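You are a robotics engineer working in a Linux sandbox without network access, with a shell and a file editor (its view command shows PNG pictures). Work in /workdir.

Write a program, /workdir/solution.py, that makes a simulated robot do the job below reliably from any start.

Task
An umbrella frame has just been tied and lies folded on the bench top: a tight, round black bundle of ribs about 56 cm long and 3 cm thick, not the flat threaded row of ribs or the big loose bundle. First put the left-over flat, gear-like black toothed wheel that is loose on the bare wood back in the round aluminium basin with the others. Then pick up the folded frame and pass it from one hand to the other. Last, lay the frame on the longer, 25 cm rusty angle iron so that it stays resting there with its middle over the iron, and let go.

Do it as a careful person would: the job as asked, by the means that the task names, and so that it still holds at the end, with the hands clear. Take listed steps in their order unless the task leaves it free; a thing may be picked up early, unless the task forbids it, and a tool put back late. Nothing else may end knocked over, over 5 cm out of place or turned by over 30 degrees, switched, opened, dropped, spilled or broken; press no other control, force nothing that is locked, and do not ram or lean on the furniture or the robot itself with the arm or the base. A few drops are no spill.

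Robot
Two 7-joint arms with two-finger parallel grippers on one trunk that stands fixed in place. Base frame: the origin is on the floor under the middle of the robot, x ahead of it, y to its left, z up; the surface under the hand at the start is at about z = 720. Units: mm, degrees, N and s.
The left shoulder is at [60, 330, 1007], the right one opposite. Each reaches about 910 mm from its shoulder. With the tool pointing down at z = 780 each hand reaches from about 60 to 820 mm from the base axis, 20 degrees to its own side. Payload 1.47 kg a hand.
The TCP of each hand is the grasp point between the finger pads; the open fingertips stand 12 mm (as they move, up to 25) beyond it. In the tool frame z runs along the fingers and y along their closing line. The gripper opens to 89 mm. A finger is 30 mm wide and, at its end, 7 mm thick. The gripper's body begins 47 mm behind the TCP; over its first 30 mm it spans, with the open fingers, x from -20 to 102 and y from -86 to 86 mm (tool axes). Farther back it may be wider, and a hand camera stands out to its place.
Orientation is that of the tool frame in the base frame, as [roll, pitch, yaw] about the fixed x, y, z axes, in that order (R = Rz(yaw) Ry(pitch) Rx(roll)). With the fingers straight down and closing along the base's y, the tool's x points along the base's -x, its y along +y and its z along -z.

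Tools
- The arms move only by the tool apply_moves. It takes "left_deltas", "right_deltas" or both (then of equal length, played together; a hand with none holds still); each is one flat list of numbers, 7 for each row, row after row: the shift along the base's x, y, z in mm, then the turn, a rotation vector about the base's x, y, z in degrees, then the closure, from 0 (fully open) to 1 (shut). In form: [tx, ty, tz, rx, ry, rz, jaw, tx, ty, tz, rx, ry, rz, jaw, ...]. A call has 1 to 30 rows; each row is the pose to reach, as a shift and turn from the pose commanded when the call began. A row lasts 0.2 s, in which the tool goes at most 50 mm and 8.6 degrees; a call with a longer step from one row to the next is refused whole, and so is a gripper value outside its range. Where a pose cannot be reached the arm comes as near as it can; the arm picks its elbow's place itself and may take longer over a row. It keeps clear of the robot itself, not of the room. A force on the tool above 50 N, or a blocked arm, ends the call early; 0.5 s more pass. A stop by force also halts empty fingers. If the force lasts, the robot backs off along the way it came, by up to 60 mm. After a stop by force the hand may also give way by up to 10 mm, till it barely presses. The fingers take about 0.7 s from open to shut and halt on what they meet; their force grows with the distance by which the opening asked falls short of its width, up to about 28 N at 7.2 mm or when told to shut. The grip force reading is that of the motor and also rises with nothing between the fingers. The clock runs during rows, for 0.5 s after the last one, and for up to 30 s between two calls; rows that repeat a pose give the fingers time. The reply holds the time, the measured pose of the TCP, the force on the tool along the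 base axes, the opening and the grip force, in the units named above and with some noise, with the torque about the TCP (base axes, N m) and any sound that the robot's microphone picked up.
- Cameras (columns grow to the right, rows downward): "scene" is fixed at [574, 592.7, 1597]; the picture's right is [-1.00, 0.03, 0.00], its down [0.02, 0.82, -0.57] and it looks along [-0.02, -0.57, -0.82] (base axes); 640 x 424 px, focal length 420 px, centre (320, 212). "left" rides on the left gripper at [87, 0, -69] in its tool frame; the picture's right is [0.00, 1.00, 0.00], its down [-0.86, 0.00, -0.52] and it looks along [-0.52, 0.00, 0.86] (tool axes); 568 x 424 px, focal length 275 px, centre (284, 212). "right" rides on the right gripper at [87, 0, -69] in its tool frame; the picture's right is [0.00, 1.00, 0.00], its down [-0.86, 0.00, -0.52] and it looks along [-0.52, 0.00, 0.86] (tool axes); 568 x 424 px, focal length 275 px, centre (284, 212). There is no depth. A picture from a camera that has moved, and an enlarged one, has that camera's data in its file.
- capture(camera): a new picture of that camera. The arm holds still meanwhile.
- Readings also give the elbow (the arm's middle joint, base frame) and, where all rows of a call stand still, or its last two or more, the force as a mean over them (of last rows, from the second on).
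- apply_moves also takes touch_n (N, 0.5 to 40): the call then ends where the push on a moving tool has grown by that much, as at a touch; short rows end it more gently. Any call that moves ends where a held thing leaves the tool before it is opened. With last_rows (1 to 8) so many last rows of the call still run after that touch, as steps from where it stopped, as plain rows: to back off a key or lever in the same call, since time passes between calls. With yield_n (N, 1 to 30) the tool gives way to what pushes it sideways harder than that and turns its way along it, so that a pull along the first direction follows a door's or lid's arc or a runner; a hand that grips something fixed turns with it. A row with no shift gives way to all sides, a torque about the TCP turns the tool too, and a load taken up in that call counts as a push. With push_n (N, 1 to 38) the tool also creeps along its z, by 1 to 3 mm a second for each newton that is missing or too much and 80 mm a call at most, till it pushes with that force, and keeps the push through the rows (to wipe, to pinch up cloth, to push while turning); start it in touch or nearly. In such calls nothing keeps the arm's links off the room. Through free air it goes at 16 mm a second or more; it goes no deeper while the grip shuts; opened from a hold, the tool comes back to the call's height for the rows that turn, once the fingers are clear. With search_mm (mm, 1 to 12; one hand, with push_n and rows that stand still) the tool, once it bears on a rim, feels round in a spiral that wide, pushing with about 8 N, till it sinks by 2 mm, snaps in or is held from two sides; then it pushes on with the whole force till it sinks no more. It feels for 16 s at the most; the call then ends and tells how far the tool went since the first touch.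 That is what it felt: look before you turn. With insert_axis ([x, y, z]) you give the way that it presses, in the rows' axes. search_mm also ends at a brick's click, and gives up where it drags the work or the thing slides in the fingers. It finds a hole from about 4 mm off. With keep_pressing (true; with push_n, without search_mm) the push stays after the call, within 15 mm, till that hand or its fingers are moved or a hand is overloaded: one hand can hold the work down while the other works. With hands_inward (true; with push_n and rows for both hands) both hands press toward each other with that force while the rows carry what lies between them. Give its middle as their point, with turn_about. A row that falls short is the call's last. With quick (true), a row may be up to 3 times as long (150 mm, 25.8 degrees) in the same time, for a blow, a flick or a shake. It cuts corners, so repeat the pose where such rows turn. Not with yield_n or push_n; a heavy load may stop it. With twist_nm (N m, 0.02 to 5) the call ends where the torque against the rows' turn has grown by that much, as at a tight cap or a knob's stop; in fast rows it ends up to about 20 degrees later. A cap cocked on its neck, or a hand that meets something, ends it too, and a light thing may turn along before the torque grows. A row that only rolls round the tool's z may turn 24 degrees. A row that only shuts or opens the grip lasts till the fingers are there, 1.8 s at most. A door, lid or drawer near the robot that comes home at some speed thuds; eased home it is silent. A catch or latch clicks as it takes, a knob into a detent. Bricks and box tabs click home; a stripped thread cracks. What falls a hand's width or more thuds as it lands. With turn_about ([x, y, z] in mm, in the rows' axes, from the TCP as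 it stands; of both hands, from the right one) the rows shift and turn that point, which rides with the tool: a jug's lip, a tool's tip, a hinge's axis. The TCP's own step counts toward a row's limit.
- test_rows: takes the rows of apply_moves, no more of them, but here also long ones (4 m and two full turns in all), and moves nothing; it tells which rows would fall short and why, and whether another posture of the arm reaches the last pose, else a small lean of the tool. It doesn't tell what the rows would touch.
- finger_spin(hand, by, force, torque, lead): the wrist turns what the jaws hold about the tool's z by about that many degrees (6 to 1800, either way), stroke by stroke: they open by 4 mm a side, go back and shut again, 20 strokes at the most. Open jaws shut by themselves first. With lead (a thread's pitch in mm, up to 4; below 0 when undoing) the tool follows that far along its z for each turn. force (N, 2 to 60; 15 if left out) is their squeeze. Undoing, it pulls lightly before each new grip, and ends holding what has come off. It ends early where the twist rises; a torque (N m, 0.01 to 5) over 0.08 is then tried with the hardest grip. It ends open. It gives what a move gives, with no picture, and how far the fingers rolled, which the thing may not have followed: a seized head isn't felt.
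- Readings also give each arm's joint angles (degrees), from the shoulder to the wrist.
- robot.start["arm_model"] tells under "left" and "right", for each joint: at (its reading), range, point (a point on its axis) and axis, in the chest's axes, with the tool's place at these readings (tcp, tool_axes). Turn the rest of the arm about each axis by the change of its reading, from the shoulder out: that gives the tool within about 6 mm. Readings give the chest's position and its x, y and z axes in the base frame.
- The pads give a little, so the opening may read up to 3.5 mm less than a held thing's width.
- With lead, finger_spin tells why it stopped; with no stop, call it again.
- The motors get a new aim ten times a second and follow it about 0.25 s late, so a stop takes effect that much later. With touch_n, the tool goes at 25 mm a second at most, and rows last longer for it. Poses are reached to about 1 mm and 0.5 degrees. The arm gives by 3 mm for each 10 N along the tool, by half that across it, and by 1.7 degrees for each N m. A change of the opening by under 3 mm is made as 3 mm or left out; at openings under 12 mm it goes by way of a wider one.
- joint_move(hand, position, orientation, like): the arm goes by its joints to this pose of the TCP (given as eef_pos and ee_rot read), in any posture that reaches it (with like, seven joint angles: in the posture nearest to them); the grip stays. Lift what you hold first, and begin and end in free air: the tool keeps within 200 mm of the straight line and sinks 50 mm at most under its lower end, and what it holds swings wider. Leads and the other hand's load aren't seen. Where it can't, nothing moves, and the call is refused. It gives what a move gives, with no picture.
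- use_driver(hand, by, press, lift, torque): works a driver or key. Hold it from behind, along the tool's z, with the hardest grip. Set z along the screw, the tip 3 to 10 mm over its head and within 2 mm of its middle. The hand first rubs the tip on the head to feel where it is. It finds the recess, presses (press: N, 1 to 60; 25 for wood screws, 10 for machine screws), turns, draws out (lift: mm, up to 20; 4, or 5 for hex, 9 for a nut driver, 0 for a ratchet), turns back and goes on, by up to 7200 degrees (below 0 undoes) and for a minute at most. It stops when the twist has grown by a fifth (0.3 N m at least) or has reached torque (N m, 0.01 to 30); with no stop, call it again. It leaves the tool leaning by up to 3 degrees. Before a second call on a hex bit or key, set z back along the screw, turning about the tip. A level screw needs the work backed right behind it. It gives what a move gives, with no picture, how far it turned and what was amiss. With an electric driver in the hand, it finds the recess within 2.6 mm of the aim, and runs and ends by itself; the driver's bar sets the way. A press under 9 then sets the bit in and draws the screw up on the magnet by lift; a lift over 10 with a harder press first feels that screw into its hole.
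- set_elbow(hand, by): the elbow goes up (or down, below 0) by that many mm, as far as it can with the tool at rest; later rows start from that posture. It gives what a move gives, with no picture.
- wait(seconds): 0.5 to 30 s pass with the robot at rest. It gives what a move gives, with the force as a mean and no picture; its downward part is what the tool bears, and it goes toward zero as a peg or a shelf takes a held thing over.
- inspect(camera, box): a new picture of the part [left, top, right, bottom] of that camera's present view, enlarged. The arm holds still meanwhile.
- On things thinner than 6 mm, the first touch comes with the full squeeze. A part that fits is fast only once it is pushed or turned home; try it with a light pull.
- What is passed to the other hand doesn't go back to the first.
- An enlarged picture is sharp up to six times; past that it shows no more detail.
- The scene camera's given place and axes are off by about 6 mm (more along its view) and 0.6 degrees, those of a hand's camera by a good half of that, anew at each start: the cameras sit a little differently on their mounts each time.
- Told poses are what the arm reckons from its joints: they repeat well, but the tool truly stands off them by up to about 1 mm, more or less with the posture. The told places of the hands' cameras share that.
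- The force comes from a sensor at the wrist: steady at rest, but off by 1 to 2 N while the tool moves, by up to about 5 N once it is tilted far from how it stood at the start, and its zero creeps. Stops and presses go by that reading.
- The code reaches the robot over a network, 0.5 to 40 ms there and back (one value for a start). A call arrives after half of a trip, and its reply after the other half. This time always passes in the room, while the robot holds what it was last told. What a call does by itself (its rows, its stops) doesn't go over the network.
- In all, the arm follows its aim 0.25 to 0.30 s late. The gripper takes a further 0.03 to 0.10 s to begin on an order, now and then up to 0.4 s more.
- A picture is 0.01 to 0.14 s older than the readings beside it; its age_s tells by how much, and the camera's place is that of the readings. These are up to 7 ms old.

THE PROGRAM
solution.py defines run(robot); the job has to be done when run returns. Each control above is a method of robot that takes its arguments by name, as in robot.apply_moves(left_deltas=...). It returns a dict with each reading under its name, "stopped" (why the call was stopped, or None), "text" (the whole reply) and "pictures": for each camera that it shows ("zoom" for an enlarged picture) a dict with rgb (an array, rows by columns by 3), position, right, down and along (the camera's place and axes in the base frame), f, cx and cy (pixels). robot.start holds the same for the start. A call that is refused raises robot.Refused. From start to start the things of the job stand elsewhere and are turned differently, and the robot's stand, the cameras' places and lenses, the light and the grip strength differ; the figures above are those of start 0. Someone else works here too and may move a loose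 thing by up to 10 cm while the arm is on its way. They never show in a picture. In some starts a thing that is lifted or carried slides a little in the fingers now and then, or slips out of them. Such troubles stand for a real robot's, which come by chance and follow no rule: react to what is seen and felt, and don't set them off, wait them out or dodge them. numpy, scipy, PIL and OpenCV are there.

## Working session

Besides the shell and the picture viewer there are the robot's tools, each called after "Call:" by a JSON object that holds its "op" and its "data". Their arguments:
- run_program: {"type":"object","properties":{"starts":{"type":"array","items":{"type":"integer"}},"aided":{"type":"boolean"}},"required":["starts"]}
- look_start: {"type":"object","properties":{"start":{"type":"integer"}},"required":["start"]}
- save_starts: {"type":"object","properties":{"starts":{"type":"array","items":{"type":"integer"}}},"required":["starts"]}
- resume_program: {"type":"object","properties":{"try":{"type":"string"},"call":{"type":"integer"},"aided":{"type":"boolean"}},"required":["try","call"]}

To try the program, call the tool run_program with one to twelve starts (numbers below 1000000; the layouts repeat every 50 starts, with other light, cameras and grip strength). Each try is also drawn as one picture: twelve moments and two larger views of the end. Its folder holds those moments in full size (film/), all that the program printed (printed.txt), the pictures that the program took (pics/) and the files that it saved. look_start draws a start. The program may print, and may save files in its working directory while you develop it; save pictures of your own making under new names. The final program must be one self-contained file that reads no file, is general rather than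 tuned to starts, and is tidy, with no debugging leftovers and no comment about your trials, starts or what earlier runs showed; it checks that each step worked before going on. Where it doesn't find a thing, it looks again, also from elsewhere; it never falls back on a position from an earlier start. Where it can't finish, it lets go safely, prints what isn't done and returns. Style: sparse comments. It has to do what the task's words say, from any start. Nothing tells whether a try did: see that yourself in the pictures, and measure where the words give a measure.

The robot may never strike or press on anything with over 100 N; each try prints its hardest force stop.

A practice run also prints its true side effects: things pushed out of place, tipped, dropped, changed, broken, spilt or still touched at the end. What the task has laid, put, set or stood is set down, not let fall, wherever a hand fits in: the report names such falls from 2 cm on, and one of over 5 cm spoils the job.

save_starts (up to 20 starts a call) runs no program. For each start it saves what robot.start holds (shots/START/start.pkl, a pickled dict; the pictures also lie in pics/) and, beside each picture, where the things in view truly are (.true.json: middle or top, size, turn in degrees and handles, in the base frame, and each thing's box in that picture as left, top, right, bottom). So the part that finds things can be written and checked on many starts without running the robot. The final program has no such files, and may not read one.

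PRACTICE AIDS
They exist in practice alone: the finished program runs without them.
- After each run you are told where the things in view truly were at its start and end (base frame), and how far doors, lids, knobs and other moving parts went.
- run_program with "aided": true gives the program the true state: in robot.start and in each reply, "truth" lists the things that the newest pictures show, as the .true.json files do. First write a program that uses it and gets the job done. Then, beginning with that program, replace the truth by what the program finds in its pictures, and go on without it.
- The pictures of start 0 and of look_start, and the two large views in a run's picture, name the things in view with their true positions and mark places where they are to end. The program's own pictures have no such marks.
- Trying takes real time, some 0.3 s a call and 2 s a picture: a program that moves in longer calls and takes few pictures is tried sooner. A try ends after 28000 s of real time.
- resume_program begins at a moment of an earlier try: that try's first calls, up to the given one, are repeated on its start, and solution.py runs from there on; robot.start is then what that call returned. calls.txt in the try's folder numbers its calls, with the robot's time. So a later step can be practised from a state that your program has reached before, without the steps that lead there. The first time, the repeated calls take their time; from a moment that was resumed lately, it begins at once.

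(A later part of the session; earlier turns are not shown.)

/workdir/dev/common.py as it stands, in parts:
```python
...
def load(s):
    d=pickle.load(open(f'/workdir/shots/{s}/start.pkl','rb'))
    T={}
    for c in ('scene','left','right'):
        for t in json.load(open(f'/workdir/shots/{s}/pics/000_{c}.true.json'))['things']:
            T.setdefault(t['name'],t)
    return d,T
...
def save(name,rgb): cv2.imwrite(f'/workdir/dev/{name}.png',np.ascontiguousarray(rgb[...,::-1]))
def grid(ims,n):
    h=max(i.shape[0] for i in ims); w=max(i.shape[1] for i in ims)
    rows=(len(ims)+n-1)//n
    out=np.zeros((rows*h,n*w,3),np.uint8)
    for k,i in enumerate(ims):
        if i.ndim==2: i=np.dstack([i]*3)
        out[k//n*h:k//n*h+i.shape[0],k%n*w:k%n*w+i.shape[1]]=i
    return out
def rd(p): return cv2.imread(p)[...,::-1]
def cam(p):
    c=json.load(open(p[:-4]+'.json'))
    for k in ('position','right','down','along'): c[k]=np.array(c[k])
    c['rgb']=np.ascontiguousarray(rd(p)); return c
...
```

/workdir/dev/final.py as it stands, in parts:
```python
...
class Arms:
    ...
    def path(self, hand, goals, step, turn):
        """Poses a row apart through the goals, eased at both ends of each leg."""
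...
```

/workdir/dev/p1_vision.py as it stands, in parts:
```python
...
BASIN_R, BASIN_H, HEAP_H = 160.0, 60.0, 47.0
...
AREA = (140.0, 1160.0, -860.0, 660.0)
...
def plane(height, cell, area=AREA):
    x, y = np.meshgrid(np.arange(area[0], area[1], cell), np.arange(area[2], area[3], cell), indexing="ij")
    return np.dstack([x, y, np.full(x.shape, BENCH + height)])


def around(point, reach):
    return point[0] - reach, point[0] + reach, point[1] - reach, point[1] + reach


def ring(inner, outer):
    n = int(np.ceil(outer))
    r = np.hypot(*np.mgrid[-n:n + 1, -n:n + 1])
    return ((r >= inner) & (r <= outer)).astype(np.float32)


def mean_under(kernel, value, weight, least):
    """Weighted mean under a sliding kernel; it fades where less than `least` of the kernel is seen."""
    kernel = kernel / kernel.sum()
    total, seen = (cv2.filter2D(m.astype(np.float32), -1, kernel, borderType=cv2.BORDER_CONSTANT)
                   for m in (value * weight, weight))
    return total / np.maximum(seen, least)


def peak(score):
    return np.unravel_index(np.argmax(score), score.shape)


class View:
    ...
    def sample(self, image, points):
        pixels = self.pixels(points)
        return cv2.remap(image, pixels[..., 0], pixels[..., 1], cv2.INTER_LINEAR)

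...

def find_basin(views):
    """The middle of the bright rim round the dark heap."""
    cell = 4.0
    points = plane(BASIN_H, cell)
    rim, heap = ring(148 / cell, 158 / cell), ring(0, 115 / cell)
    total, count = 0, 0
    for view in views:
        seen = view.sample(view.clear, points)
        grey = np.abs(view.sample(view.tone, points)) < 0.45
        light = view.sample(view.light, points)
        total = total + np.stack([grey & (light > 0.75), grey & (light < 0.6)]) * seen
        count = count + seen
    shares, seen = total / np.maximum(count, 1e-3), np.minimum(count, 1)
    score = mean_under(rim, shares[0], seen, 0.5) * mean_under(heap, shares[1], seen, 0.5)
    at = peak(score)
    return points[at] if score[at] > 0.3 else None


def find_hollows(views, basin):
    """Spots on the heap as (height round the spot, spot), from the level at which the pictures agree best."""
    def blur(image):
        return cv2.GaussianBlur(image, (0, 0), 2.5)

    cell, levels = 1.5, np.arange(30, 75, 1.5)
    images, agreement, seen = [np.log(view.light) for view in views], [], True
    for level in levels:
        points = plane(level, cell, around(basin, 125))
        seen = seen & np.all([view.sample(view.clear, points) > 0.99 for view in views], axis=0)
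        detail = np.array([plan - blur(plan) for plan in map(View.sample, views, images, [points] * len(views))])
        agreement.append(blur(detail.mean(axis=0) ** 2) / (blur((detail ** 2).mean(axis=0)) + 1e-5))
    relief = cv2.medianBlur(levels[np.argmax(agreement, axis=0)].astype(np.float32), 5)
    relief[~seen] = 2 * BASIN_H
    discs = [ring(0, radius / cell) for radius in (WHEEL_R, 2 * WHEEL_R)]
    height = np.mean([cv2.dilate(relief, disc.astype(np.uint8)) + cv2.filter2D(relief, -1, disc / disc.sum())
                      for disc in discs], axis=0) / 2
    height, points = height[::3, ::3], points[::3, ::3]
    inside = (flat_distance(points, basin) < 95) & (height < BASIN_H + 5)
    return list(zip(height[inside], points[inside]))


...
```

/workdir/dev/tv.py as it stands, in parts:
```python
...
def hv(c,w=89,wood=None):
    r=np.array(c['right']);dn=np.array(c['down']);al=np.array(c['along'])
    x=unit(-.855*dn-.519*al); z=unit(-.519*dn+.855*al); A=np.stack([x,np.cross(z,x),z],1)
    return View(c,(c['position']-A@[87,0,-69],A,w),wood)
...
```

```bash
cd /workdir/dev; cat p2_plan.py p3_arms.py p9_debug.py
```

```text
# ---------------------------------------------------------------- planning

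SHOULDERS = {"left": np.array([60.0, 330.0, 1007.0]), "right": np.array([60.0, -330.0, 1007.0])}
SIDE = {"left": 1, "right": -1}
OTHER = {"left": "right", "right": "left"}
REACH = 626.0
WHEEL_OPENING, FRAME_OPENING = 46.0, 48.0
GRIP_OFFSET, GRIP_DEPTH = 70.0, 2.0
OVERHANG = 9.0
LEANS = (0, -8, 8, -16, 16, -23, 23, -30, 30)


def tool(yaw, pitch=0.0, roll=0.0):
    return Rotation.from_euler("xyz", [180 + roll, pitch, yaw], degrees=True).as_matrix()


def raised(pose, by):
    return Pose(pose.point + by * UP, pose.axes)


def stretch(hand, pose):
    """Distance from the shoulder to the wrist."""
    arm = pose.point - 247 * pose.axes[:, 2] - SHOULDERS[hand]
    along = arm @ pose.axes[:, 2]
    return float(np.hypot(along, np.sqrt(max(arm @ arm - along ** 2, 0)) - 76))


def drawn_in(hand, pose, reach):
    inward = heading(bearing(SHOULDERS[hand] - pose.point))
    return Pose(pose.point + max(stretch(hand, pose) - reach, 0) * inward, pose.axes)


def twist(hand, pose):
    """Roughly the last joint's angle; its dead zone is where the camera side faces the shoulder."""
    return wrap(bearing(pose.axes[:, 0]) - bearing(pose.point - SHOULDERS[hand]))


def lookout(hand, place):
    """A pose at this place with the camera looking ahead, as far as the wrist allows."""
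    point = np.array(place, float)
    outward = bearing(point - SHOULDERS[hand])
    return Pose(point, tool(outward - SIDE[hand] * min(180 + SIDE[hand] * outward, 160)))


def hand_outline(pose, opening):
    """Points on the underside of the fingers, the body and the camera."""
    tip, half = fingertip(opening), opening / 2
    points = [(x, side * y, z) for x in (-15, 0, 15) for side in (-1, 1)
              for y, z in ((half, tip), (half + 7, tip), (half + 14, tip - 18), (half + 28, -15), (half + 42, -47))]
    points += [(x, y, -47) for x in (60, 102) for y in (-20, 20)]
    return pose.point + np.array(points) @ pose.axes.T


def frame_outline(rod):
    """Points on the frame's underside, with a margin."""
    stations = np.linspace(-FRAME_HALF - 12, FRAME_HALF + 12, 40)[:, None]
    side = heading(bearing(rod.axis) + 90)
    return np.vstack([rod.middle + stations * rod.axis + across * side for across in (-20, 0, 20)]) - FRAME_R * UP


def lowest_tip(pose, opening):
    corners = [(x, side * (opening / 2 + 3), fingertip(opening)) for x in (-15, 15) for side in (-1, 1)]
    return float((pose.point + np.array(corners) @ pose.axes.T)[:, 2].min())


def to_tool(rod, pose):
    axis = rod.axis @ pose.axes
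    return Rod((rod.middle - pose.point) @ pose.axes, -axis if axis[0] > 0 else axis)


def from_tool(grip, pose):
    return Rod(pose.point + pose.axes @ grip.middle, pose.axes @ grip.axis)


def holding_pose(grip, rod, roll=0.0):
    """The hand's pose that puts a held frame at rod, whose axis points from the hand to the middle."""
    own = unit(np.cross([0, 0, 1], -grip.axis))
    level = Rotation.from_rotvec(rod.axis * roll, degrees=True).apply(unit(np.cross(UP, rod.axis)))
    axes = (np.array([rod.axis, level, np.cross(rod.axis, level)]).T
            @ np.array([grip.axis, own, np.cross(grip.axis, own)]))
    return Pose(rod.middle - axes @ grip.middle, axes)


def gripping_pose(rod, offset, pitch=0.0, roll=0.0):
    """The hand's pose round the frame, offset from its middle against its axis, clear of the bench."""
    axis = heading(180, 0) @ Rotation.from_euler("y", pitch, degrees=True).as_matrix()
    pose = holding_pose(Rod(np.array([0, 0, GRIP_DEPTH]) + offset * axis, axis), rod, roll)
    short = BENCH + 2 - min(lowest_tip(pose, width) for width in (2 * FRAME_R, FRAME_OPENING))
    return Pose(pose.point + max(short, 0) / pose.axes[2, 2] * pose.axes[:, 2], pose.axes)


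class Bench:
    """What stands on the bench, as heights with sloping skirts."""

    CELL, SLOPE, CLUTTER = 4.0, 2.0, 55.0

    def __init__(self):
        self.points = plane(0, self.CELL)
        self.flat = np.zeros(self.points.shape[:2], bool)
        self.clutter, self.front = None, None
        self.basin = self.frame = self.iron = None

    def chart(self, views, wheel=None):
        for view in views:
            self.flat |= view.bare(self.points)
        for rod, half, radius in ((self.frame, FRAME_HALF, 28), (self.iron, IRON_HALF, 46)):
            if rod is not None:
                self.flat |= rod_distance(self.points, rod, half) < radius
        if wheel is not None:
            self.flat |= flat_distance(self.points, wheel) < 24
        flat = cv2.morphologyEx(self.flat.astype(np.uint8), cv2.MORPH_CLOSE, np.ones((2, 2), np.uint8))
        first = int(np.argmax(flat.sum(axis=1) * self.CELL > 300))
        self.front = self.points[first, 0, 0]
        flat[:first + 2] = 1
        gap = cv2.distanceTransform(flat, cv2.DIST_L2, 5) * self.CELL
        self.clutter = np.maximum(self.CLUTTER - 1.5 * self.SLOPE * gap, 0)

    def solids(self):
        """The corners of the basin, the frame and the iron."""
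        circle = np.array([heading(angle) for angle in range(0, 360, 10)])
        solids = [np.vstack([self.basin + BASIN_R * circle, self.basin + (BASIN_R - 35) * circle - BASIN_H * UP])]
        for rod, half, section in ((self.frame, FRAME_HALF, (FRAME_R + 2) * circle[:, :2]),
                                   (self.iron, IRON_HALF, [(0, 2), (-30, -IRON_H), (30, -IRON_H)])):
            if rod is not None:
                across = np.array(section) @ [heading(bearing(rod.axis) + 90), UP]
                solids.append(np.vstack([rod.middle + end * rod.axis + across for end in (-half - 3, half + 3)]))
        return solids

    def height(self, points, frame=True, iron=True):
        cells = np.rint((points[:, :2] - [AREA[0], AREA[2]]) / self.CELL).astype(int)
        heights = [self.clutter[tuple(cells.clip(0, np.array(self.clutter.shape) - 1).T)],
                   np.where(points[:, 0] < self.front, 25.0, 0.0)]
        shapes = [(300, flat_distance(points, shoulder) - 85, 10) for shoulder in SHOULDERS.values()]
        shapes += [(300, points[:, 0] - 80, 10), (BASIN_H + 8, flat_distance(points, self.basin) - BASIN_R, 3)]
        if frame and self.frame is not None:
            rise = (points[:, :2] - self.frame.middle[:2]) @ self.frame.axis[:2] * self.frame.axis[2]
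            top = self.frame.middle[2] + rise + FRAME_R - BENCH
            shapes.append((top, rod_distance(points, self.frame, FRAME_HALF) - FRAME_R, 3.5))
        if iron and self.iron is not None:
            shapes.append((IRON_H + 2, rod_distance(points, self.iron, IRON_HALF), 1))
        heights += [top - slope * np.maximum(distance, 0) for top, distance, slope in shapes]
        return BENCH + np.max(heights, axis=0)

    def intrusion(self, points, **things):
        depth = np.maximum(self.height(points, **things) - points[:, 2], 0)
        return float(depth.max() + 2 * depth.mean())


def strain(hand, pose):
    """A cost for poses near the end of the arm's reach or of the wrist's turn, or under the other arm."""
    far = max(stretch(hand, pose), stretch(hand, raised(pose, 60))) - REACH
    across = max(380 - flat_distance(pose.point, SHOULDERS[OTHER[hand]]), 0)
    turned = max(abs(twist(hand, pose)) - 150, 0)
    return (max(far + 25, 0) / 25) ** 2 + 2 * max(far, 0) + (turned / 12) ** 2 + (across / 40) ** 2


def pinch_pose(point, yaw, pitch, aside=0.0):
    """The fingers round a wheel that rests at this point; leaning fingers take it with their lower corners."""
    pose = Pose(point, tool(yaw, pitch))
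    corner = np.sign(pitch) * np.interp(abs(pitch), [0, 16, 30], [0, 7, 10])
    tip = (aside + corner) * heading(yaw) + fingertip(2 * WHEEL_R) * pose.axes[:, 2]
    return Pose(point - tip * [1, 1, 0] + (point[2] + 1.5 - lowest_tip(pose, 2 * WHEEL_R)) * UP, pose.axes)


def wheel_grasps(bench, hand, wheel):
    """(cost, pose) for ways to pinch the wheel; the hand leans only so that both tips stay level."""
    options = []
    for yaw in range(-180, 180, 10):
        for pitch, aside in [(pitch, 0) for pitch in LEANS] + [(0, aside) for aside in (-8, -5, 5, 8)]:
            pose = pinch_pose(np.array([wheel[0], wheel[1], BENCH]), yaw, pitch, aside)
            cost = strain(hand, pose) + (pitch / 14) ** 2 + (pitch / 23) ** 4 + (aside / 6) ** 2
            options.append((cost + bench.intrusion(hand_outline(pose, WHEEL_OPENING)) / 2, pose))
    return options


def basin_poses(bench, hand):
    """(cost, pose) for ways to set the wheel on the heap."""
    options = []
    inward = heading(bearing(SHOULDERS[hand] - bench.basin))
    for off_centre in (0, 35, 65, 90):
        spot = np.array([*bench.basin[:2], BENCH + HEAP_H]) + off_centre * inward
        for yaw in range(-180, 180, 10):
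            for pitch in LEANS[:-2]:
                pose = pinch_pose(spot, yaw, pitch)
                options.append((strain(hand, pose) + (pitch / 14) ** 2 + (off_centre / 55) ** 2, pose))
    return options


def relay_poses(bench, hand):
    """(cost, pose) for ways to set the wheel on a free spot that the other hand reaches too."""
    options = []
    for spot in plane(0, 30, (400, 650, -200, 100)).reshape(-1, 3):
        poses = {either: pinch_pose(spot, bearing(spot - SHOULDERS[either]) + 90, 0) for either in SIDE}
        cost = sum(strain(either, pose) + bench.intrusion(hand_outline(pose, 89)) for either, pose in poses.items())
        options.append((cost, poses[hand]))
    return options


def frame_grasps(bench, hand, passing):
    """(cost, pose) for ways to take the frame where it lies."""
    options = []
    for sign in (-1, 1):
        rod = Rod(bench.frame.middle, sign * bench.frame.axis)
        for offset in GRIP_OFFSET + np.array([0, -15, 15, 35, 60, 90]):
            for pitch in (0, 8, 16):
                for roll in (0, -8, 8, -16, 16):
                    pose = gripping_pose(rod, offset, pitch, roll)
                    cost = strain(hand, pose) + ((offset - GRIP_OFFSET) / 22) ** 2 + (pitch / 8) ** 2 + (roll / 8) ** 2
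                    cost += bench.intrusion(hand_outline(pose, FRAME_OPENING), frame=False) / 3
                    if passing:
                        cost += 2 * (1 + SIDE[hand] * rod.axis[1])
                    options.append((cost, pose))
    return options


def watching_poses(hand, rod, working):
    """(cost, pose) for places from which a free hand sees the frame from the side, well off the working arm."""
    options = []
    shoulder = SHOULDERS[OTHER[hand]]
    arm = Rod((shoulder + working) / 2, working - shoulder)
    for point in plane(360, 50, (300, 700, -550, 400)).reshape(-1, 3):
        if rod_distance(point, arm, flat_distance(shoulder, working) / 2) < 300 or (point - working)[1] * SIDE[hand] < 100:
            continue
        sight = rod.middle - point
        aslant = abs(np.cross(rod.axis, sight)[2])
        for swing in (-25, 0, 25):
            for pitch in (0, 10, 20):
                pose = Pose(point, tool(bearing(-sight) + swing, pitch))
                cost = np.linalg.norm(sight) / 100 - min(aslant, 300) / 60 + abs(swing) / 25
                options.append((cost + strain(hand, pose) + ((66 + elevation(sight) - pitch) / 15) ** 2, pose))
    return options


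def resting_rod(iron, shift, skew, way):
    """The frame across the ridge, its middle just on the side whose end lies on the bench; axis uphill."""
    rise = np.degrees(np.arcsin(IRON_H / (FRAME_HALF + OVERHANG - 10)))
    axis = heading(bearing(iron.axis) + 90 * way + skew, rise)
    return Rod(iron.middle + shift * iron.axis + FRAME_R * UP - OVERHANG * axis, axis)


def lay_options(bench, hand, grip):
    """(cost, pose, (shift, skew, way), sign, roll) for ways to lay the held frame across the iron."""
    options = []
    for shift in (0, -25, 25, -50, 50):
        for skew in range(-50, 51, 5):
            for way in (-1, 1):
                rod = resting_rod(bench.iron, shift, skew, way)
                belly = frame_outline(rod)
                cost = (skew / 25) ** 2 + (skew / 42) ** 6 + (shift / 25) ** 2
                cost += bench.intrusion(belly + 2 * UP, frame=False, iron=False) / 4
                cost += 50 * (belly[0, 0] < bench.front + 20)
                for sign in (-1, 1):
                    for roll in (0, -8, 8, -16, 16):
                        pose = holding_pose(grip, Rod(rod.middle, sign * rod.axis), roll)
                        effort = strain(hand, pose) + (roll / 9) ** 2
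                        if cost + effort < 30:
                            effort += bench.intrusion(hand_outline(pose, 40) - 2 * UP, frame=False) / 3
                        options.append((cost + effort, pose, (shift, skew, way), sign, roll))
    return options


# ---------------------------------------------------------------- moving

TRAVEL = BENCH + 170


def aloft(hand, pose):
    return drawn_in(hand, raised(pose, max(TRAVEL - pose.point[2], 0)), REACH - 10)


class Arms:
    def __init__(self, robot):
        self.robot = robot
        self.state = dict(robot.start)
        self.jaw = {hand: 1 - min(self.width(hand) / 89, 1) for hand in SIDE}
        self.first_poses = {hand: self.pose(hand) for hand in SIDE}
        self.wood = {}

    def look(self, camera):
        picture = self.robot.capture(camera=camera)["pictures"][camera]
        view = View(picture, (*self.pose(camera), self.width(camera)) if camera in SIDE else None, self.wood.get(camera))
        self.wood[camera] = view.wood
        return view

    def pose(self, hand):
        axes = Rotation.from_euler("xyz", self.state[hand + "_ee_rot"], degrees=True).as_matrix()
        return Pose(np.array(self.state[hand + "_eef_pos"], float), axes)

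    def width(self, hand):
        return self.state[hand + "_grip_width"]

    def is_at(self, hand, goal):
        pose = self.pose(hand)
        turn = Rotation.from_matrix(pose.axes @ goal.axes.T).magnitude()
        return np.linalg.norm(pose.point - goal.point) < 4 and np.degrees(turn) < 2.5

    def posture(self, hand, pose):
        """Joint angles for the pose with the elbow upright, or None if there are none."""
        model = self.robot.start["arm_model"][hand]
        centres, axes = np.array(model["point"]) + self.robot.start["chest position"], np.array(model["axis"])

        def misfit(angles):
            point, frame = self.first_poses[hand]
            turns = Rotation.from_rotvec(axes * (angles - model["at"])[:, None], degrees=True).as_matrix()
            for centre, turn in zip(centres[::-1], turns[::-1]):
                point, frame = centre + turn @ (point - centre), turn @ frame
            return [*(point - pose.point), *200 * (frame - pose.axes).ravel(), angles[2] / 20]

        low, high = np.array(model["range"]).T + [[3], [-3]]
        seed = [-SIDE[hand] * bearing(pose.point - SHOULDERS[hand]), 20, 0, 100, 0, 60, SIDE[hand] * twist(hand, pose)]
        fit = least_squares(misfit, np.clip(seed, low + 1, high - 1), bounds=(low, high), max_nfev=40)
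        return [float(angle) for angle in fit.x] if np.linalg.norm(fit.fun) < 2 else None

    def yaw(self, hand):
        """The tool's yaw, counted on through full turns as the last joint has it."""
        pose = self.pose(hand)
        guess = bearing(pose.point - SHOULDERS[hand]) + SIDE[hand] * self.state[hand + "_joint angles"][6]
        return guess + wrap(bearing(pose.axes[:, 0]) - guess)

    @staticmethod
    def yaw_for(hand, pose, start):
        """The pose's yaw within the wrist's range; in the dead zone, on the side nearer to start."""
        centre, angle = bearing(pose.point - SHOULDERS[hand]), twist(hand, pose)
        return min((centre + angle + turn for turn in (-360, 0, 360) if abs(angle + turn) <= 188),
                   key=lambda yaw: abs(yaw - start))

    def turn_to(self, hand, pose):
        return abs(self.yaw_for(hand, pose, self.yaw(hand)) - self.yaw(hand))

    def path(self, hand, goals, step, turn):
        """Poses a row apart through the goals, eased at both ends of each leg."""
        here, yaw, poses = self.pose(hand), self.yaw(hand), []
        for goal in goals:
            angles = []
            for pose, pose_yaw in ((here, yaw), (goal, self.yaw_for(hand, goal, yaw))):
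                roll, pitch, _ = Rotation.from_matrix(pose.axes).as_euler("xyz", degrees=True)
                angles.append(np.array([pose_yaw, pitch, wrap(roll - 180)]))
            change = angles[1] - angles[0]
            rows = max(np.linalg.norm(goal.point - here.point) / step, np.abs(change).sum() / turn)
            speeds = np.ones(int(np.ceil(rows)) + 1)
            speeds[[0, -1]] = 0.5
            reach = max(REACH - 10, stretch(hand, here), stretch(hand, goal))
            for part in np.cumsum(speeds) / speeds.sum():
                pose = Pose(here.point + part * (goal.point - here.point), tool(*(angles[0] + part * change)))
                poses.append(drawn_in(hand, pose, reach))
            here, yaw = goal, angles[1][0]
        return poses

    def rows(self, hand, poses):
        here, rows, last = self.pose(hand), [], np.zeros(3)
        for pose in poses:
            turn = Rotation.from_matrix(pose.axes @ here.axes.T).as_rotvec(degrees=True)
            if np.linalg.norm(turn - last) > 180:
                turn = turn - 360 * unit(turn)
            rows += [*(pose.point - here.point), *turn, self.jaw[hand]]
            last = turn
        return {hand + "_deltas": [float(value) for value in rows]}

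    def can_follow(self, hand, poses):
        reply = self.robot.test_rows(**self.rows(hand, poses[::-int(np.ceil(len(poses) / 30))][::-1]))
        return not any("fall short" in key for key in reply)

    def follow(self, hand, poses, **limits):
        """False if the hand was stopped or fell short."""
        for first in range(0, len(poses), 30):
            self.state.update(self.robot.apply_moves(**self.rows(hand, poses[first:first + 30]), **limits))
            if self.state["stopped"] or not self.is_at(hand, poses[first:first + 30][-1]):
                return False
        return True

    def move(self, hand, *goals, opening=None, step=36.0, turn=7.0):
        if opening is not None:
            self.jaw[hand] = 1 - opening / 89
        return self.follow(hand, self.path(hand, goals, step, turn))

    def draw_back(self, hand, by, opening=None):
        here = self.pose(hand)
        self.move(hand, Pose(here.point - by * here.axes[:, 2], here.axes), opening=opening, step=10)

    def feel(self, hand, goal, force, step=4.0):
        """Goes slowly toward the goal and stops at a touch."""
        self.follow(hand, self.path(hand, [goal], step, 2), touch_n=force)

    def set_fingers(self, hand, opening):
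        self.jaw[hand] = 1 - opening / 89
        self.state.update(self.robot.apply_moves(**{hand + "_deltas": [0, 0, 0, 0, 0, 0, self.jaw[hand]] * 3}))

    def swing(self, hand, goal, opening=None):
        """Goes clear of the bench, then by the joints to a goal in free air, with the elbow upright."""
        here = self.pose(hand)
        if here.point[2] < TRAVEL - 5:
            self.move(hand, aloft(hand, here))
        angles = self.posture(hand, goal)
        orientation = Rotation.from_matrix(goal.axes).as_euler("xyz", degrees=True)
        try:
            self.state.update(self.robot.joint_move(hand=hand, position=goal.point.tolist(),
                                                    orientation=orientation.tolist(), **{"like": angles} if angles else {}))
        except self.robot.Refused:
            return self.move(hand, goal, opening=opening)
        if opening is not None and abs(self.width(hand) - opening) > 3:
            self.set_fingers(hand, opening)
        return self.is_at(hand, goal)

    def hover(self, hand, goal, opening=None):
        here, over = self.pose(hand), []
        if flat_distance(here.point, goal.point) > 120 or self.turn_to(hand, goal) > 30:
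            self.swing(hand, aloft(hand, goal))
        elif flat_distance(here.point, goal.point) > 20:
            over = [raised(pose, max(BENCH + 115 - pose.point[2], 0)) for pose in (here, goal)]
        return self.move(hand, *over, goal, opening=opening)

    def choose(self, hand, options, route=None):
        """The cheapest of (cost, pose, ...) that the arm can take, along route(option) if that is given."""
        options = sorted(options, key=lambda option: option[0])[:400]
        options.sort(key=lambda option: option[0] + self.turn_to(hand, option[1]) / (90 if route else 200))
        refused = []
        for option in options:
            pose = option[1]
            if any(abs(twist(hand, pose) - twist(hand, other)) < 8 and pose.axes[:, 2] @ other.axes[:, 2] > 0.995
                   and flat_distance(pose.point, other.point) < 20 for other in refused):
                continue
            if self.can_follow(hand, route(option)) if route else self.posture(hand, pose):
                return option
            refused.append(pose)
            if len(refused) == 20:
                break
        return None


# ---- debugging wrapper (dev only)
import functools, traceback, sys
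np.set_printoptions(precision=1, suppress=True, linewidth=200)
_T={}; _LOG=[]
def _p(*a): _LOG.append(' '.join(str(x) for x in a).replace('array',''))
def _tf():
    t=_T.get('folded umbrella frame')
    return t and (t['centre'],t['yaw'],t['tilt'],t['foot_top_z'])
def _fmt(v):
    if isinstance(v,Rod): return 'Rod(%s y%.1f e%.1f)'%(v.middle,bearing(v.axis),elevation(v.axis))
    if isinstance(v,Pose): return 'Pose(%s %s)'%(v.point,Rotation.from_matrix(v.axes).as_euler('xyz',degrees=True).round())
    if isinstance(v,(tuple,list)): return '('+' '.join(_fmt(x) for x in v)+')'
    if isinstance(v,float): return '%.2f'%v
    if isinstance(v,View): return 'view'
    if callable(v): return 'fn'
    return str(v)
class _Spy:
    def __init__(s,r): s._r=r; s.start=r.start; s.Refused=r.Refused; s.n=0; s.clock=0
    def __getattr__(s,name):
        f=getattr(s._r,name)
        def call(**kw):
            s.n+=1
            try: r=f(**kw)
            except s.Refused as e: _p('   REFUSED',name,e); raise
            s.clock=r.get('clock',s.clock)
            if name=='capture':
                for t in r.get('truth',[]): _T[t['name']]=t
            if r.get('stopped'): _p('   #%d stop'%s.n,('touch' if 'as much as was asked' in r['stopped'] else r['stopped'][:160]),r.get('left_eef_pos'),r.get('right_eef_pos'),r.get('left_grip_width'),r.get('right_grip_width'))
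            for k in r:
                if 'short' in k or ('reach' in k and 'every row' not in k) or 'sound' in k or 'heard' in k: _p('   #%d'%s.n,name,k,str(r[k])[:150])
            return r
        return call
def _trace(cls,name,extra=None):
    f=getattr(cls,name)
    @functools.wraps(f)
    def g(self,*a,**k):
        r=f(self,*a,**k)
        _p('#%d t%.0f'%(_S.n,_S.clock),name,_fmt([x for x in a if not isinstance(x,list)]),'->',_fmt(r),extra(self,*a) if extra else '')
        return r
    setattr(cls,name,g)
_trace(Arms,'choose'); _trace(Arms,'set_fingers',lambda a,h,*_:a.width(h))
_trace(Arms,'hover',lambda a,h,*_:np.array(a.state[h+'_joint angles']).round())
_trace(Job,'carry',lambda j,h,*_:(np.array(j.arms.state[h+'_joint angles']).round(),j.arms.width(h)))
_sw=Arms.swing
def _swing(self,hand,goal,opening=None):
    r=_sw(self,hand,goal,opening)
    if not r or abs(self.state[hand+'_joint angles'][2])>25: _p('#%d'%_S.n,'swing',hand,_fmt(goal),r,np.array(self.state[hand+'_joint angles']).round())
    return r
Arms.swing=_swing
_trace(Job,'survey',lambda j,*a:_fmt(('wheel',j.wheel,'basin',j.bench.basin,'frame',j.bench.frame,'iron',j.bench.iron,'front',j.bench.front)))
_trace(Job,'sight_wheel',lambda j,*a:(j.wheel,_T.get('fallen notch',{}).get('centre')))
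for _n in ('take_wheel','set_wheel_down','pass_frame','lay_frame'): _trace(Job,_n)
_trace(Job,'put_down',lambda j,h,*a:j.arms.pose(h).point-j.bench.basin*[1,1,0])
_trace(Job,'take_frame',lambda j,*a:_fmt((j.bench.frame,j.grip,_tf())))
_trace(Job,'measure_grip',lambda j,h,*a:_fmt((j.grip,_tf())))
for _n in ('frame_rests',):
    if hasattr(Job,_n): _trace(Job,_n,lambda j,*a:_fmt((j.bench.frame,j.bench.iron,_tf())))
_run=run
def run(robot):
    global _S
    _S=_Spy(robot)
    try: _run(_S)
    except Exception: _p(traceback.format_exc()); print(traceback.format_exc()[-600:])
    f,i,w,b=(_T.get(n) for n in ('folded umbrella frame','angle iron rest','fallen notch','aluminium basin'))
    if f and i:
        d=np.array(f['centre'])-i['centre']
        m='END across %.1f along %.1f z %.0f skew %.0f tilt %s'%(d@heading(i['yaw']+90),d@heading(i['yaw']),f['centre'][2],wrap(2*(f['yaw']-i['yaw']-90))/2,f['tilt'])+(' wheel r %.0f z %.0f'%(flat_distance(w['centre'],b['centre']),w['centre'][2]) if w and b else '')
        _p(m); print(m)
    open('log.txt','w').write('\n'.join(_LOG)+'\n')
```

```bash
cd /workdir/dev; cat sm.py; cat tv.py; cat common.py; ls; ls ../runs | tail -40
```

```text
import sys,glob,re
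# summary of the notable events in a batch
for d in sorted(glob.glob(f'/workdir/runs/{sys.argv[1]}_start*'),key=lambda p:int(p.split('start')[1])):
    L=open(d+'/log.txt').read().splitlines()
    n=lambda k:sum(k in l for l in L)
    print(d.split('/')[-1],'surveys',n(' survey '),'wheel tries',n('sight_wheel'),'takes',n(' take_frame'),'measures',n('measure_grip'),'|',L[-1][:90] if L[-1].startswith('END') else '')
    for l in L:
        if any(k in l for k in ('REFUSED','left the tool','heard','reach','short',' swing ','Traceback','Error')) or ('stop ' in l and 'touch' not in l) or ('-> False' in l) or ('choose' in l and '-> None' in l): print('     ',l.strip()[:190])
from common import *
import sys,time
exec(open('p1_vision.py').read())
def hv(c,w=89,wood=None):
    r=np.array(c['right']);dn=np.array(c['down']);al=np.array(c['along'])
    x=unit(-.855*dn-.519*al); z=unit(-.519*dn+.855*al); A=np.stack([x,np.cross(z,x),z],1)
    return View(c,(c['position']-A@[87,0,-69],A,w),wood)
def views(s):
    d,T=load(s)
    V=[hv(d['pictures'][c]) for c in ('left','right')]
    ps=sorted(glob.glob(f'../runs/006_start{s}/pics/00[1-9]*.png'))
    V+=[hv(cam(p),wood=V['right' in p].wood) for p in ps]
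    return V,View(d['pictures']['scene']),T
if __name__=='__main__':
  np.set_printoptions(precision=1,suppress=True,linewidth=200)
  for s in starts():
    V,S,T=views(s); t0=time.time()
    b=find_basin(V); tb=np.array(T['aluminium basin']['centre'])
    sc,g=search_frame(V); f=fit_frame(V,g,on_bench); tf=T['folded umbrella frame']
    fs=fit_frame([S],g,on_bench)
    ir=find_iron(V); ti=T['angle iron rest']
    W=sorted([w for v in V for w in find_wheels(v,b,f[0])],key=lambda w:-w[0]); tw=np.array(T['fallen notch']['centre'])
    good=[w for w in W if flat_distance(w[1],tw)<15]; bad=[w for w in W if flat_distance(w[1],tw)>=15]
    print(s,len(V),'B',(b-tb)[:2],'F %.2f'%sc,(f[0].middle-tf['centre'])[:2],'%.1f'%(wrap(2*(bearing(f[0].axis)-tf['yaw']))/2),int(f[1]),'S',fs and (fs[0].middle-tf['centre'])[:2],
      'I',ir and ((ir.middle-ti['centre'])[:2],round(wrap(2*(bearing(ir.axis)-ti['yaw']))/2,1)),'W',good and ('%.2f'%good[0][0],(good[0][1]-tw)[:2]),bad and ('%.2f'%bad[0][0],bad[0][1][:2].round()),'%.1fs'%(time.time()-t0))
import pickle, json, numpy as np, cv2, glob, os
def load(s):
    d=pickle.load(open(f'/workdir/shots/{s}/start.pkl','rb'))
    T={}
    for c in ('scene','left','right'):
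        for t in json.load(open(f'/workdir/shots/{s}/pics/000_{c}.true.json'))['things']:
            T.setdefault(t['name'],t)
    return d,T
def starts(): return sorted(int(os.path.basename(p)) for p in glob.glob('/workdir/shots/*'))
def save(name,rgb): cv2.imwrite(f'/workdir/dev/{name}.png',np.ascontiguousarray(rgb[...,::-1]))
def grid(ims,n):
    h=max(i.shape[0] for i in ims); w=max(i.shape[1] for i in ims)
    rows=(len(ims)+n-1)//n
    out=np.zeros((rows*h,n*w,3),np.uint8)
    for k,i in enumerate(ims):
        if i.ndim==2: i=np.dstack([i]*3)
        out[k//n*h:k//n*h+i.shape[0],k%n*w:k%n*w+i.shape[1]]=i
    return out
def rd(p): return cv2.imread(p)[...,::-1]
def cam(p):
    c=json.load(open(p[:-4]+'.json'))
    for k in ('position','right','down','along'): c[k]=np.array(c[k])
    c['rgb']=np.ascontiguousarray(rd(p)); return c
def project(c,P):
    d=np.asarray(P,float)-c['position']; z=d@c['along']
    return np.stack([c['cx']+c['f']*(d@c['right'])/z, c['cy']+c['f']*(d@c['down'])/z],-1),z
def ortho(c,z,x0=200,x1=1150,y0=-750,y1=550,res=2):
    X,Y=np.meshgrid(np.arange(x0,x1,res),np.arange(y0,y1,res),indexing='ij')
    uv,d=project(c,np.dstack([X,Y,np.full(X.shape,z)]))
    uv=(uv-.5).astype(np.float32); uv[d<1]=-9
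    return cv2.remap(c['rgb'],uv[...,0],uv[...,1],cv2.INTER_LINEAR)
common.py
e_look.py
e_none.py
e_post.py
e_press.py
e_rel.py
explib.py
final.py
g0.png
g1.png
g2.png
mk.sh
p1_vision.py
p2_plan.py
p3_arms.py
p4_job.py
p9_debug.py
sm.py
t10.py
t11.py
t12.py
t13.py
t2.py
t3.py
t4.py
t5.py
t6.py
t7.py
t8.py
t9.py
tv.py
007_start0
007_start4
008_start0
009_start0
009_start13
009_start19
009_start9
010_start0
011_start0
012_start0
012_start2
012_start25
012_start8
012_start9
013_start8
014_start8
015_start8
016_start1
016_start10
016_start22
016_start3
016_start5
016_start6
016_start7
016_start8
017_start8
018_start8
019_start8
020_start8
021_start8
022_start5
023_start11
023_start12
023_start14
023_start15
023_start16
023_start17
023_start18
023_start58
024_start12
```

```bash
cd /workdir; for d in runs/016_* runs/023_* runs/012_* runs/009_* runs/010_* runs/011_*; do echo $d $(grep -h "put_down" $d/log.txt | head -1 | cut -c1-110) $(tail -1 $d/log.txt | grep -o "wheel.*"); done; cat dev/t13.py; ls runs/023_start14/pics | head -40
```

```text
runs/016_start1 #44 t65 put_down (left 775.00) -> True wheel r 5 z 779
runs/016_start10 #23 t36 put_down (right 775.00) -> True wheel r 36 z 784
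runs/016_start22 #24 t37 put_down (left 775.00) -> True wheel r 4 z 781
runs/016_start3 #24 t37 put_down (left 775.00) -> True wheel r 6 z 783
runs/016_start5 #24 t34 put_down (left 775.00) -> True wheel r 4 z 782
runs/016_start6 #24 t45 put_down (left 775.00) -> True wheel r 8 z 776
runs/016_start7 #24 t38 put_down (left 775.00) -> True wheel r 11 z 778
runs/016_start8 #24 t36 put_down (left 775.00) -> True wheel r 13 z 773
runs/023_start11 #38 t66 put_down (left) -> True [-276.1 -430. 799.3] wheel r 448 z 752
runs/023_start12 #36 t53 put_down (left 771.51) -> True [-68.6 -15.6 848. ] wheel r 115 z 777
runs/023_start14 #28 t44 put_down (right 770.58) -> True [ 7.6 -90.2 849.7] wheel r 98 z 779
runs/023_start15 #28 t42 put_down (left 768.49) -> True [-75.7 -8. 845.2] wheel r 78 z 777
runs/023_start16 #28 t42 put_down (left 768.45) -> True [-75.5 -2.2 845.6] wheel r 86 z 774
runs/023_start17 #27 t41 put_down (right 768.06) -> True [-85.6 -4. 846. ] wheel r 77 z 778
runs/023_start18 #34 t47 put_down (left 768.48) -> True [-75.4 -3.6 846.2] wheel r 92 z 777
runs/023_start58 #28 t43 put_down (left 775.71) -> True [-65.6 -3.1 851.9] wheel r 74 z 784
runs/012_start0 #25 t40 put_down (right) -> True wheel r 58 z 769
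runs/012_start2 #24 t34 put_down (left) -> True wheel r 7 z 768
runs/012_start25 #24 t37 put_down (left) -> True wheel r 9 z 770
runs/012_start8 #24 t37 put_down (left) -> True wheel r 10 z 766
runs/012_start9 #28 t39 put_down (left) -> True wheel r 37 z 767
runs/009_start0 #27 t38 put_down (right 34) -> True wheel r 495 z 6
runs/009_start13 #23 t35 put_down (left 34) -> True wheel r 8 z 768
runs/009_start19 #23 t31 put_down (left 34) -> True wheel r 7 z 769
runs/009_start9 #118 t169 put_down (right 34) -> True wheel r 36 z 763
runs/010_start0 wheel r 76 z 866
runs/011_start0
from tv import *
np.set_printoptions(precision=0,suppress=True,linewidth=200)
ps=sorted(glob.glob('../runs/022_start5/pics/*left.png'))[-10:]
b=np.array([600,248,0.]); ims=[]
for idx in ([1,2,3],[0,2,4],[5,7,9],[6,7,8],[6,8],[1,3]):
    V=[hv(cam(ps[i]),24,wood=(0.6,0.3,120)) for i in idx]
    t=time.time(); S=sorted(find_hollows(V,b),key=lambda s:s[0]); 
    best=[]
    for h,p in S:
        if all(flat_distance(p,q)>20 for _,q in best): best.append((h,p))
    print(idx,len(S),'%.2fs'%(time.time()-t),[('%.1f'%h,(p-b)[:2].tolist()) for h,p in best[:4]])
000_left.json
000_left.png
000_right.json
000_right.png
000_scene.json
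000_scene.png
003_left.json
003_left.png
004_right.json
004_right.png
008_left.json
008_left.png
009_right.json
009_right.png
015_right.json
015_right.png
023_right.json
023_right.png
024_scene.json
024_scene.png
026_right.json
026_right.png
039_left.json
039_left.png
040_right.json
040_right.png
043_left.json
043_left.png
044_right.json
044_right.png
050_left.json
050_left.png
051_right.json
051_right.png
058_right.json
058_right.png
072_left.json
072_left.png
073_right.json
073_right.png
```

```bash
cd /workdir; grep -n -E "wheel|put_down|choose" runs/023_start58/log.txt | head -20 | cut -c1-200; ls runs/023_start58/pics runs/023_start58 | tr '\n' ' '; python3 - <<'E'
import json
t=json.load(open('/workdir/shots/0/pics/000_scene.true.json'))['things']
for x in t: print({k:v for k,v in x.items() if k!='box'})
E
```

```text
1:#8 t9 survey (fn) -> True (wheel [818.1  98.2 726.5] basin [648. 300. 780.] frame Rod([ 489.7 -118.8  732.2] y90.1 e0.0) iron Rod([ 641.7 -210.8  748. ] y35.4 e0.0) front 304.00)
2:#9 t15 choose (left) -> (8.04 Pose([815.7  97.7 750.6] [-180.   30. -170.])) 
4:#12 t20 sight_wheel (left) -> True (([818.8, 103.7, 726.5]), [822.0, 105.0, 726.0])
6:#16 t26 take_wheel (left) -> True 
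7:#17 t26 choose (left fn) -> (0.00 Pose([648.  300.  793.4] [ 180.    0. -150.])) 
9:#28 t43 put_down (left 775.71) -> True [-65.6  -3.1 851.9]
10:#28 t43 set_wheel_down (left) -> True 
11:#37 t52 survey (fn) -> True (wheel None basin [648. 296. 780.] frame Rod([ 489.9 -119.6  732.1] y90.2 e0.0) iron Rod([ 642.1 -210.7  748. ] y35.5 e0.0) front 304.00)
12:#37 t52 choose (left) -> (0.00 Pose([489.7 -49.6 746.9] [180.  -0.  90.])) 
13:#37 t52 choose (right) -> (1.22 Pose([ 300. -300. 1080.] [ 180.   10. -136.])) 
18:#46 t76 choose (right) -> (0.73 Pose([ 300. -300. 1080.] [-180.   20. -136.])) 
23:#55 t90 choose (right fn) -> (0.09 Pose([ 673.1 -263.4  768.8] [180.  -6. -60.]) (0 -5 -1) -1 0) 
24:#55 t90 choose (left) -> (2.41 Pose([ 600.  100. 1080.] [-180.   20.   97.])) 
33:#75 t125 survey (fn) -> True (wheel None basin [648. 300. 780.] frame Rod([ 639.5 -203.7  760.1] y120.7 e-5.6) iron Rod([ 642.2 -210.5  748. ] y35.6 e0.0) front 304.00)
35:END across 5.2 along 1.3 z 760 skew -5 tilt 6 wheel r 74 z 784
runs/023_start58: calls.txt film film.png log.txt pics printed.txt solution.py  runs/023_start58/pics: 000_left.json 000_left.png 000_right.json 000_right.png 000_scene.json 000_scene.png 003_left.json 003_left.png 004_right.json 004_right.png 008_left.json 008_left.png 009_right.json 009_right.png 015_left.json 015_left.png 023_left.json 023_left.png 024_scene.json 024_scene.png 026_left.json 026_left.png 039_left.json 039_left.png 040_right.json 040_right.png 043_left.json 043_left.png 044_right.json 044_right.png 050_left.json 050_left.png 051_right.json 051_right.png 058_right.json 058_right.png 073_left.json 073_left.png 074_right.json 074_right.png 077_left.json 077_left.png 087_left.json 087_left.png 088_right.json 088_right.png 091_left.json 091_left.png 092_right.json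 092_right.png {'name': 'fallen notch', 'centre': [771.0, -120.0, 726.0], 'size': [24.0, 24.0, 13.0], 'yaw': -131.0, 'tilt': 0, 'foot_top_z': [720.0, 733.0]}
{'name': 'aluminium basin', 'centre': [650.0, 248.0, 750.0], 'size': [320.0, 320.0, 60.0], 'yaw': -90.0, 'tilt': 0, 'foot_top_z': [720.0, 780.0]}
{'name': 'folded umbrella frame', 'centre': [490.0, -170.0, 733.0], 'size': [560.0, 26.0, 26.0], 'yaw': -90.0, 'tilt': 0, 'foot_top_z': [720.0, 746.0]}
{'name': 'angle iron rest', 'centre': [675.0, -266.0, 734.0], 'size': [241.0, 56.0, 28.0], 'yaw': 137.0, 'tilt': 0, 'foot_top_z': [720.0, 748.0]}
{'name': 'threaded umbrella rib', 'centre': [372.0, 171.0, 722.0], 'size': [537.0, 4.0, 3.0], 'yaw': 95.0, 'tilt': 90, 'foot_top_z': [719.0, 724.0]}
{'name': 'threaded umbrella rib', 'centre': [368.0, 170.0, 722.0], 'size': [537.0, 4.0, 3.0], 'yaw': 95.0, 'tilt': 90, 'foot_top_z': [719.0, 724.0]}
{'name': 'threaded umbrella rib', 'centre': [377.0, 171.0, 722.0], 'size': [537.0, 4.0, 3.0], 'yaw': 95.0, 'tilt': 90, 'foot_top_z': [719.0, 724.0]}
{'name': 'threaded umbrella rib', 'centre': [363.0, 170.0, 722.0], 'size': [537.0, 4.0, 3.0], 'yaw': 95.0, 'tilt': 90, 'foot_top_z': [719.0, 724.0]}
{'name': 'threaded umbrella rib', 'centre': [382.0, 171.0, 722.0], 'size': [537.0, 4.0, 3.0], 'yaw': 95.0, 'tilt': 90, 'foot_top_z': [719.0, 724.0]}
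{'name': 'threaded umbrella rib', 'centre': [358.0, 169.0, 722.0], 'size': [537.0, 4.0, 3.0], 'yaw': 95.0, 'tilt': 90, 'foot_top_z': [719.0, 724.0]}
{'name': 'threaded umbrella rib', 'centre': [387.0, 172.0, 722.0], 'size': [537.0, 4.0, 3.0], 'yaw': 95.0, 'tilt': 90, 'foot_top_z': [719.0, 724.0]}
{'name': 'threaded umbrella rib', 'centre': [353.0, 169.0, 722.0], 'size': [537.0, 4.0, 3.0], 'yaw': 95.0, 'tilt': 90, 'foot_top_z': [719.0, 724.0]}
{'name': 'stretcher', 'centre': [360.0, 314.0, 724.0], 'moves': 'turns', 'axis': [1.0, 0.08, 0.0], 'pivot': [369.0, 209.0, 724.0], 'now': -0.0, 'shut_open': [0.0, 165.0]}
{'name': 'stretcher', 'centre': [355.0, 314.0, 724.0], 'moves': 'turns', 'axis': [1.0, 0.08, 0.0], 'pivot': [364.0, 209.0, 724.0], 'now': -0.0, 'shut_open': [0.0, 165.0]}
{'name': 'stretcher', 'centre': [365.0, 315.0, 724.0], 'moves': 'turns', 'axis': [1.0, 0.08, 0.0], 'pivot': [374.0, 209.0, 724.0], 'now': -0.0, 'shut_open': [0.0, 165.0]}
{'name': 'stretcher', 'centre': [350.0, 313.0, 724.0], 'moves': 'turns', 'axis': [1.0, 0.08, 0.0], 'pivot': [359.0, 208.0, 724.0], 'now': -0.0, 'shut_open': [0.0, 165.0]}
```

```bash
cd /workdir/dev; cat > t14.py <<'E'
from tv import *
ims=[]
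for s in (58,14,15,16,17,18,12,11):
    d=f'../runs/023_start{s}'
    ps=sorted(glob.glob(d+'/pics/*.png')); k=[i for i,p in enumerate(ps) if 'scene' in p and '000' not in p][0]
    print(s,[os.path.basename(p) for p in ps[k-1:k+2]])
    ims.append(cv2.resize(rd(ps[k-1]),None,fx=.7,fy=.7,interpolation=cv2.INTER_AREA))
save('g0',grid(ims,4))
E
python3 t14.py
```

```text
58 ['023_left.png', '024_scene.png', '026_left.png']
14 ['023_right.png', '024_scene.png', '026_right.png']
15 ['023_left.png', '024_scene.png', '026_left.png']
16 ['023_left.png', '024_scene.png', '026_left.png']
17 ['022_right.png', '023_scene.png', '025_right.png']
18 ['030_left.png', '031_scene.png', '033_left.png']
12 ['033_left.png', '034_scene.png', '036_left.png']
11 ['023_left.png', '024_scene.png', '027_left.png']
```

View /workdir/dev/g0.png

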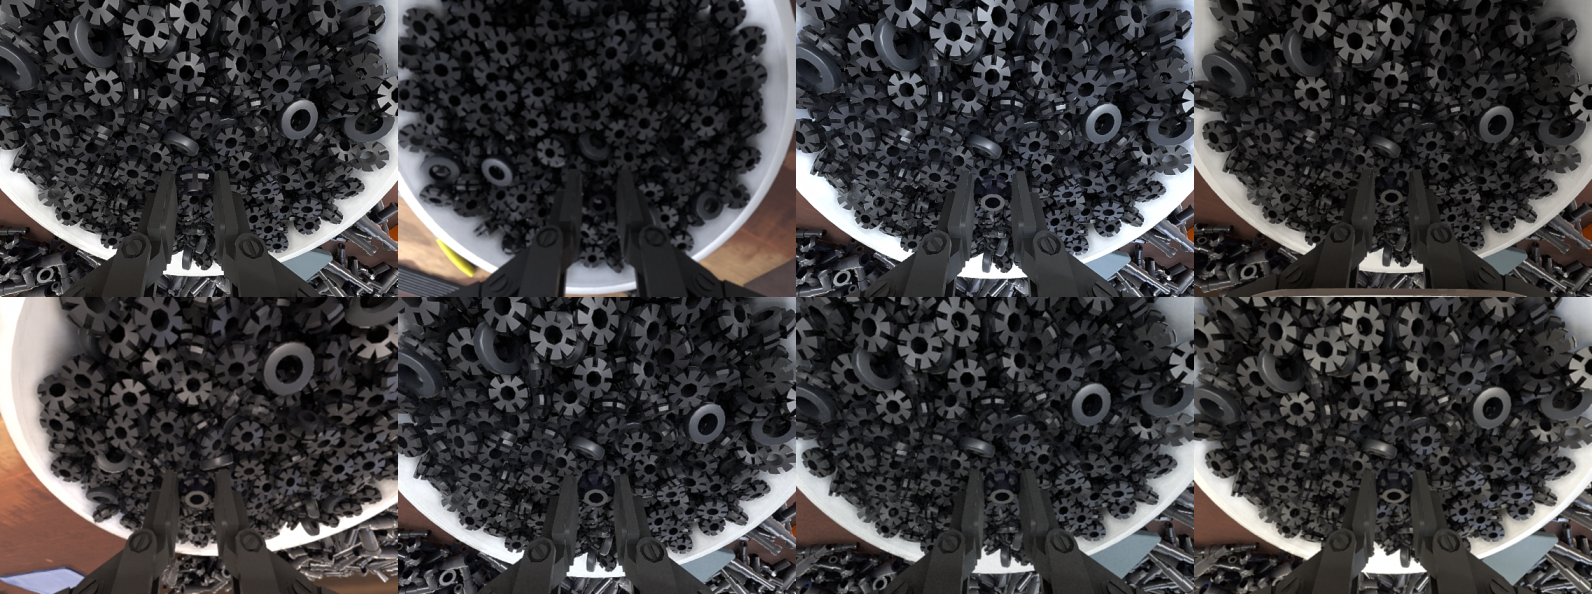

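```bash
cd /workdir/dev; python3 - <<'E'
s=open('p1_vision.py').read()
old=s[s.index('def find_basin(views):'):s.index('def find_hollows')]
new='''def find_basin(views, near=None):
    """The middle of the bright rim round the dark heap; near a known place, part of the rim will do."""
    cell = 4.0
    points = plane(BASIN_H, cell, AREA if near is None else around(near, 2 * BASIN_R))
    rim, heap = ring(148 / cell, 158 / cell), ring(0, 125 / cell)
    total, count = 0, 0
    for view in views:
        seen = view.sample(view.clear, points)
        grey = np.abs(view.sample(view.tone, points)) < 0.45
        light = view.sample(view.light, points)
        total = total + np.stack([grey & (light > 0.75), grey & (light < 0.6)]) * seen
        count = count + seen
    shares, seen = total / np.maximum(count, 1e-3), np.minimum(count, 1)
    least = 0.5 if near is None else 0.25
    score = mean_under(rim, shares[0], seen, least) * mean_under(heap, shares[1], seen, least)
    at = peak(score)
    find_basin.score = score[at]
    return points[at] if score[at] > 0.3 else None


'''
open('p1_vision.py','w').write(s.replace(old,new))
E
cat > t14.py <<'E'
from tv import *
import re
np.set_printoptions(precision=0,suppress=True,linewidth=200)
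for s in (58,14,15,16,17,18,12,11):
    d=f'../runs/023_start{s}'
    ps=sorted(glob.glob(d+'/pics/*.png')); k=[i for i,p in enumerate(ps) if 'scene' in p and '000' not in p][0]
    h=ps[k-1].split('_')[-1]
    first=[p for p in ps if p.endswith(h) and '000' not in p][0]
    wood=hv(cam(first)).wood
    tb=np.array(load(s%50)[1]['aluminium basin']['centre'])
    V=[hv(cam(ps[j]),24,wood) for j in (k-1,k+1)]
    out=[]
    for vs in (V[:1],V[1:],V):
        b=find_basin(vs,tb+[60,-50,0]); out.append((None if b is None else (b-tb)[:2],round(float(find_basin.score),2)))
    P=plane(55,2,around(tb,100)); L=V[0].sample(V[0].light,P)[V[0].sample(V[0].clear,P)>.99]
    print(s,tb[:2],out,'heap light',np.percentile(L,[50,90])*100)
E
python3 t14.py
```

```text
58 [650. 298.] [(array([4., 6.]), 0.91), (array([0., 2.]), 0.97), (array([0., 2.]), 0.94)] heap light [26. 56.]
14 [650. 198.] [(array([4., 2.]), 0.93), (array([ 4., -2.]), 0.95), (array([ 0., -2.]), 0.92)] heap light [19. 40.]
15 [600. 298.] [(array([8., 2.]), 0.81), (array([-8., -2.]), 0.88), (array([ 4., -2.]), 0.86)] heap light [30. 64.]
16 [600. 298.] [(array([-16.,  -6.]), 0.73), (array([ -8., -14.]), 0.72), (array([ -8., -10.]), 0.66)] heap light [25. 54.]
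17 [550. 198.] [(array([ 0., -6.]), 0.89), (array([ 0., -6.]), 0.8), (array([ 0., -6.]), 0.84)] heap light [30. 59.]
18 [600. 298.] [(array([4., 6.]), 0.89), (array([0., 2.]), 0.96), (array([0., 6.]), 0.94)] heap light [24. 51.]
12 [600. 248.] [(array([4., 6.]), 0.9), (array([0., 2.]), 0.95), (array([0., 2.]), 0.93)] heap light [26. 54.]
11 [650. 248.] [(array([0., 2.]), 0.84), (array([-8., -2.]), 0.7), (array([-4., -2.]), 0.83)] heap light [28. 59.]
```

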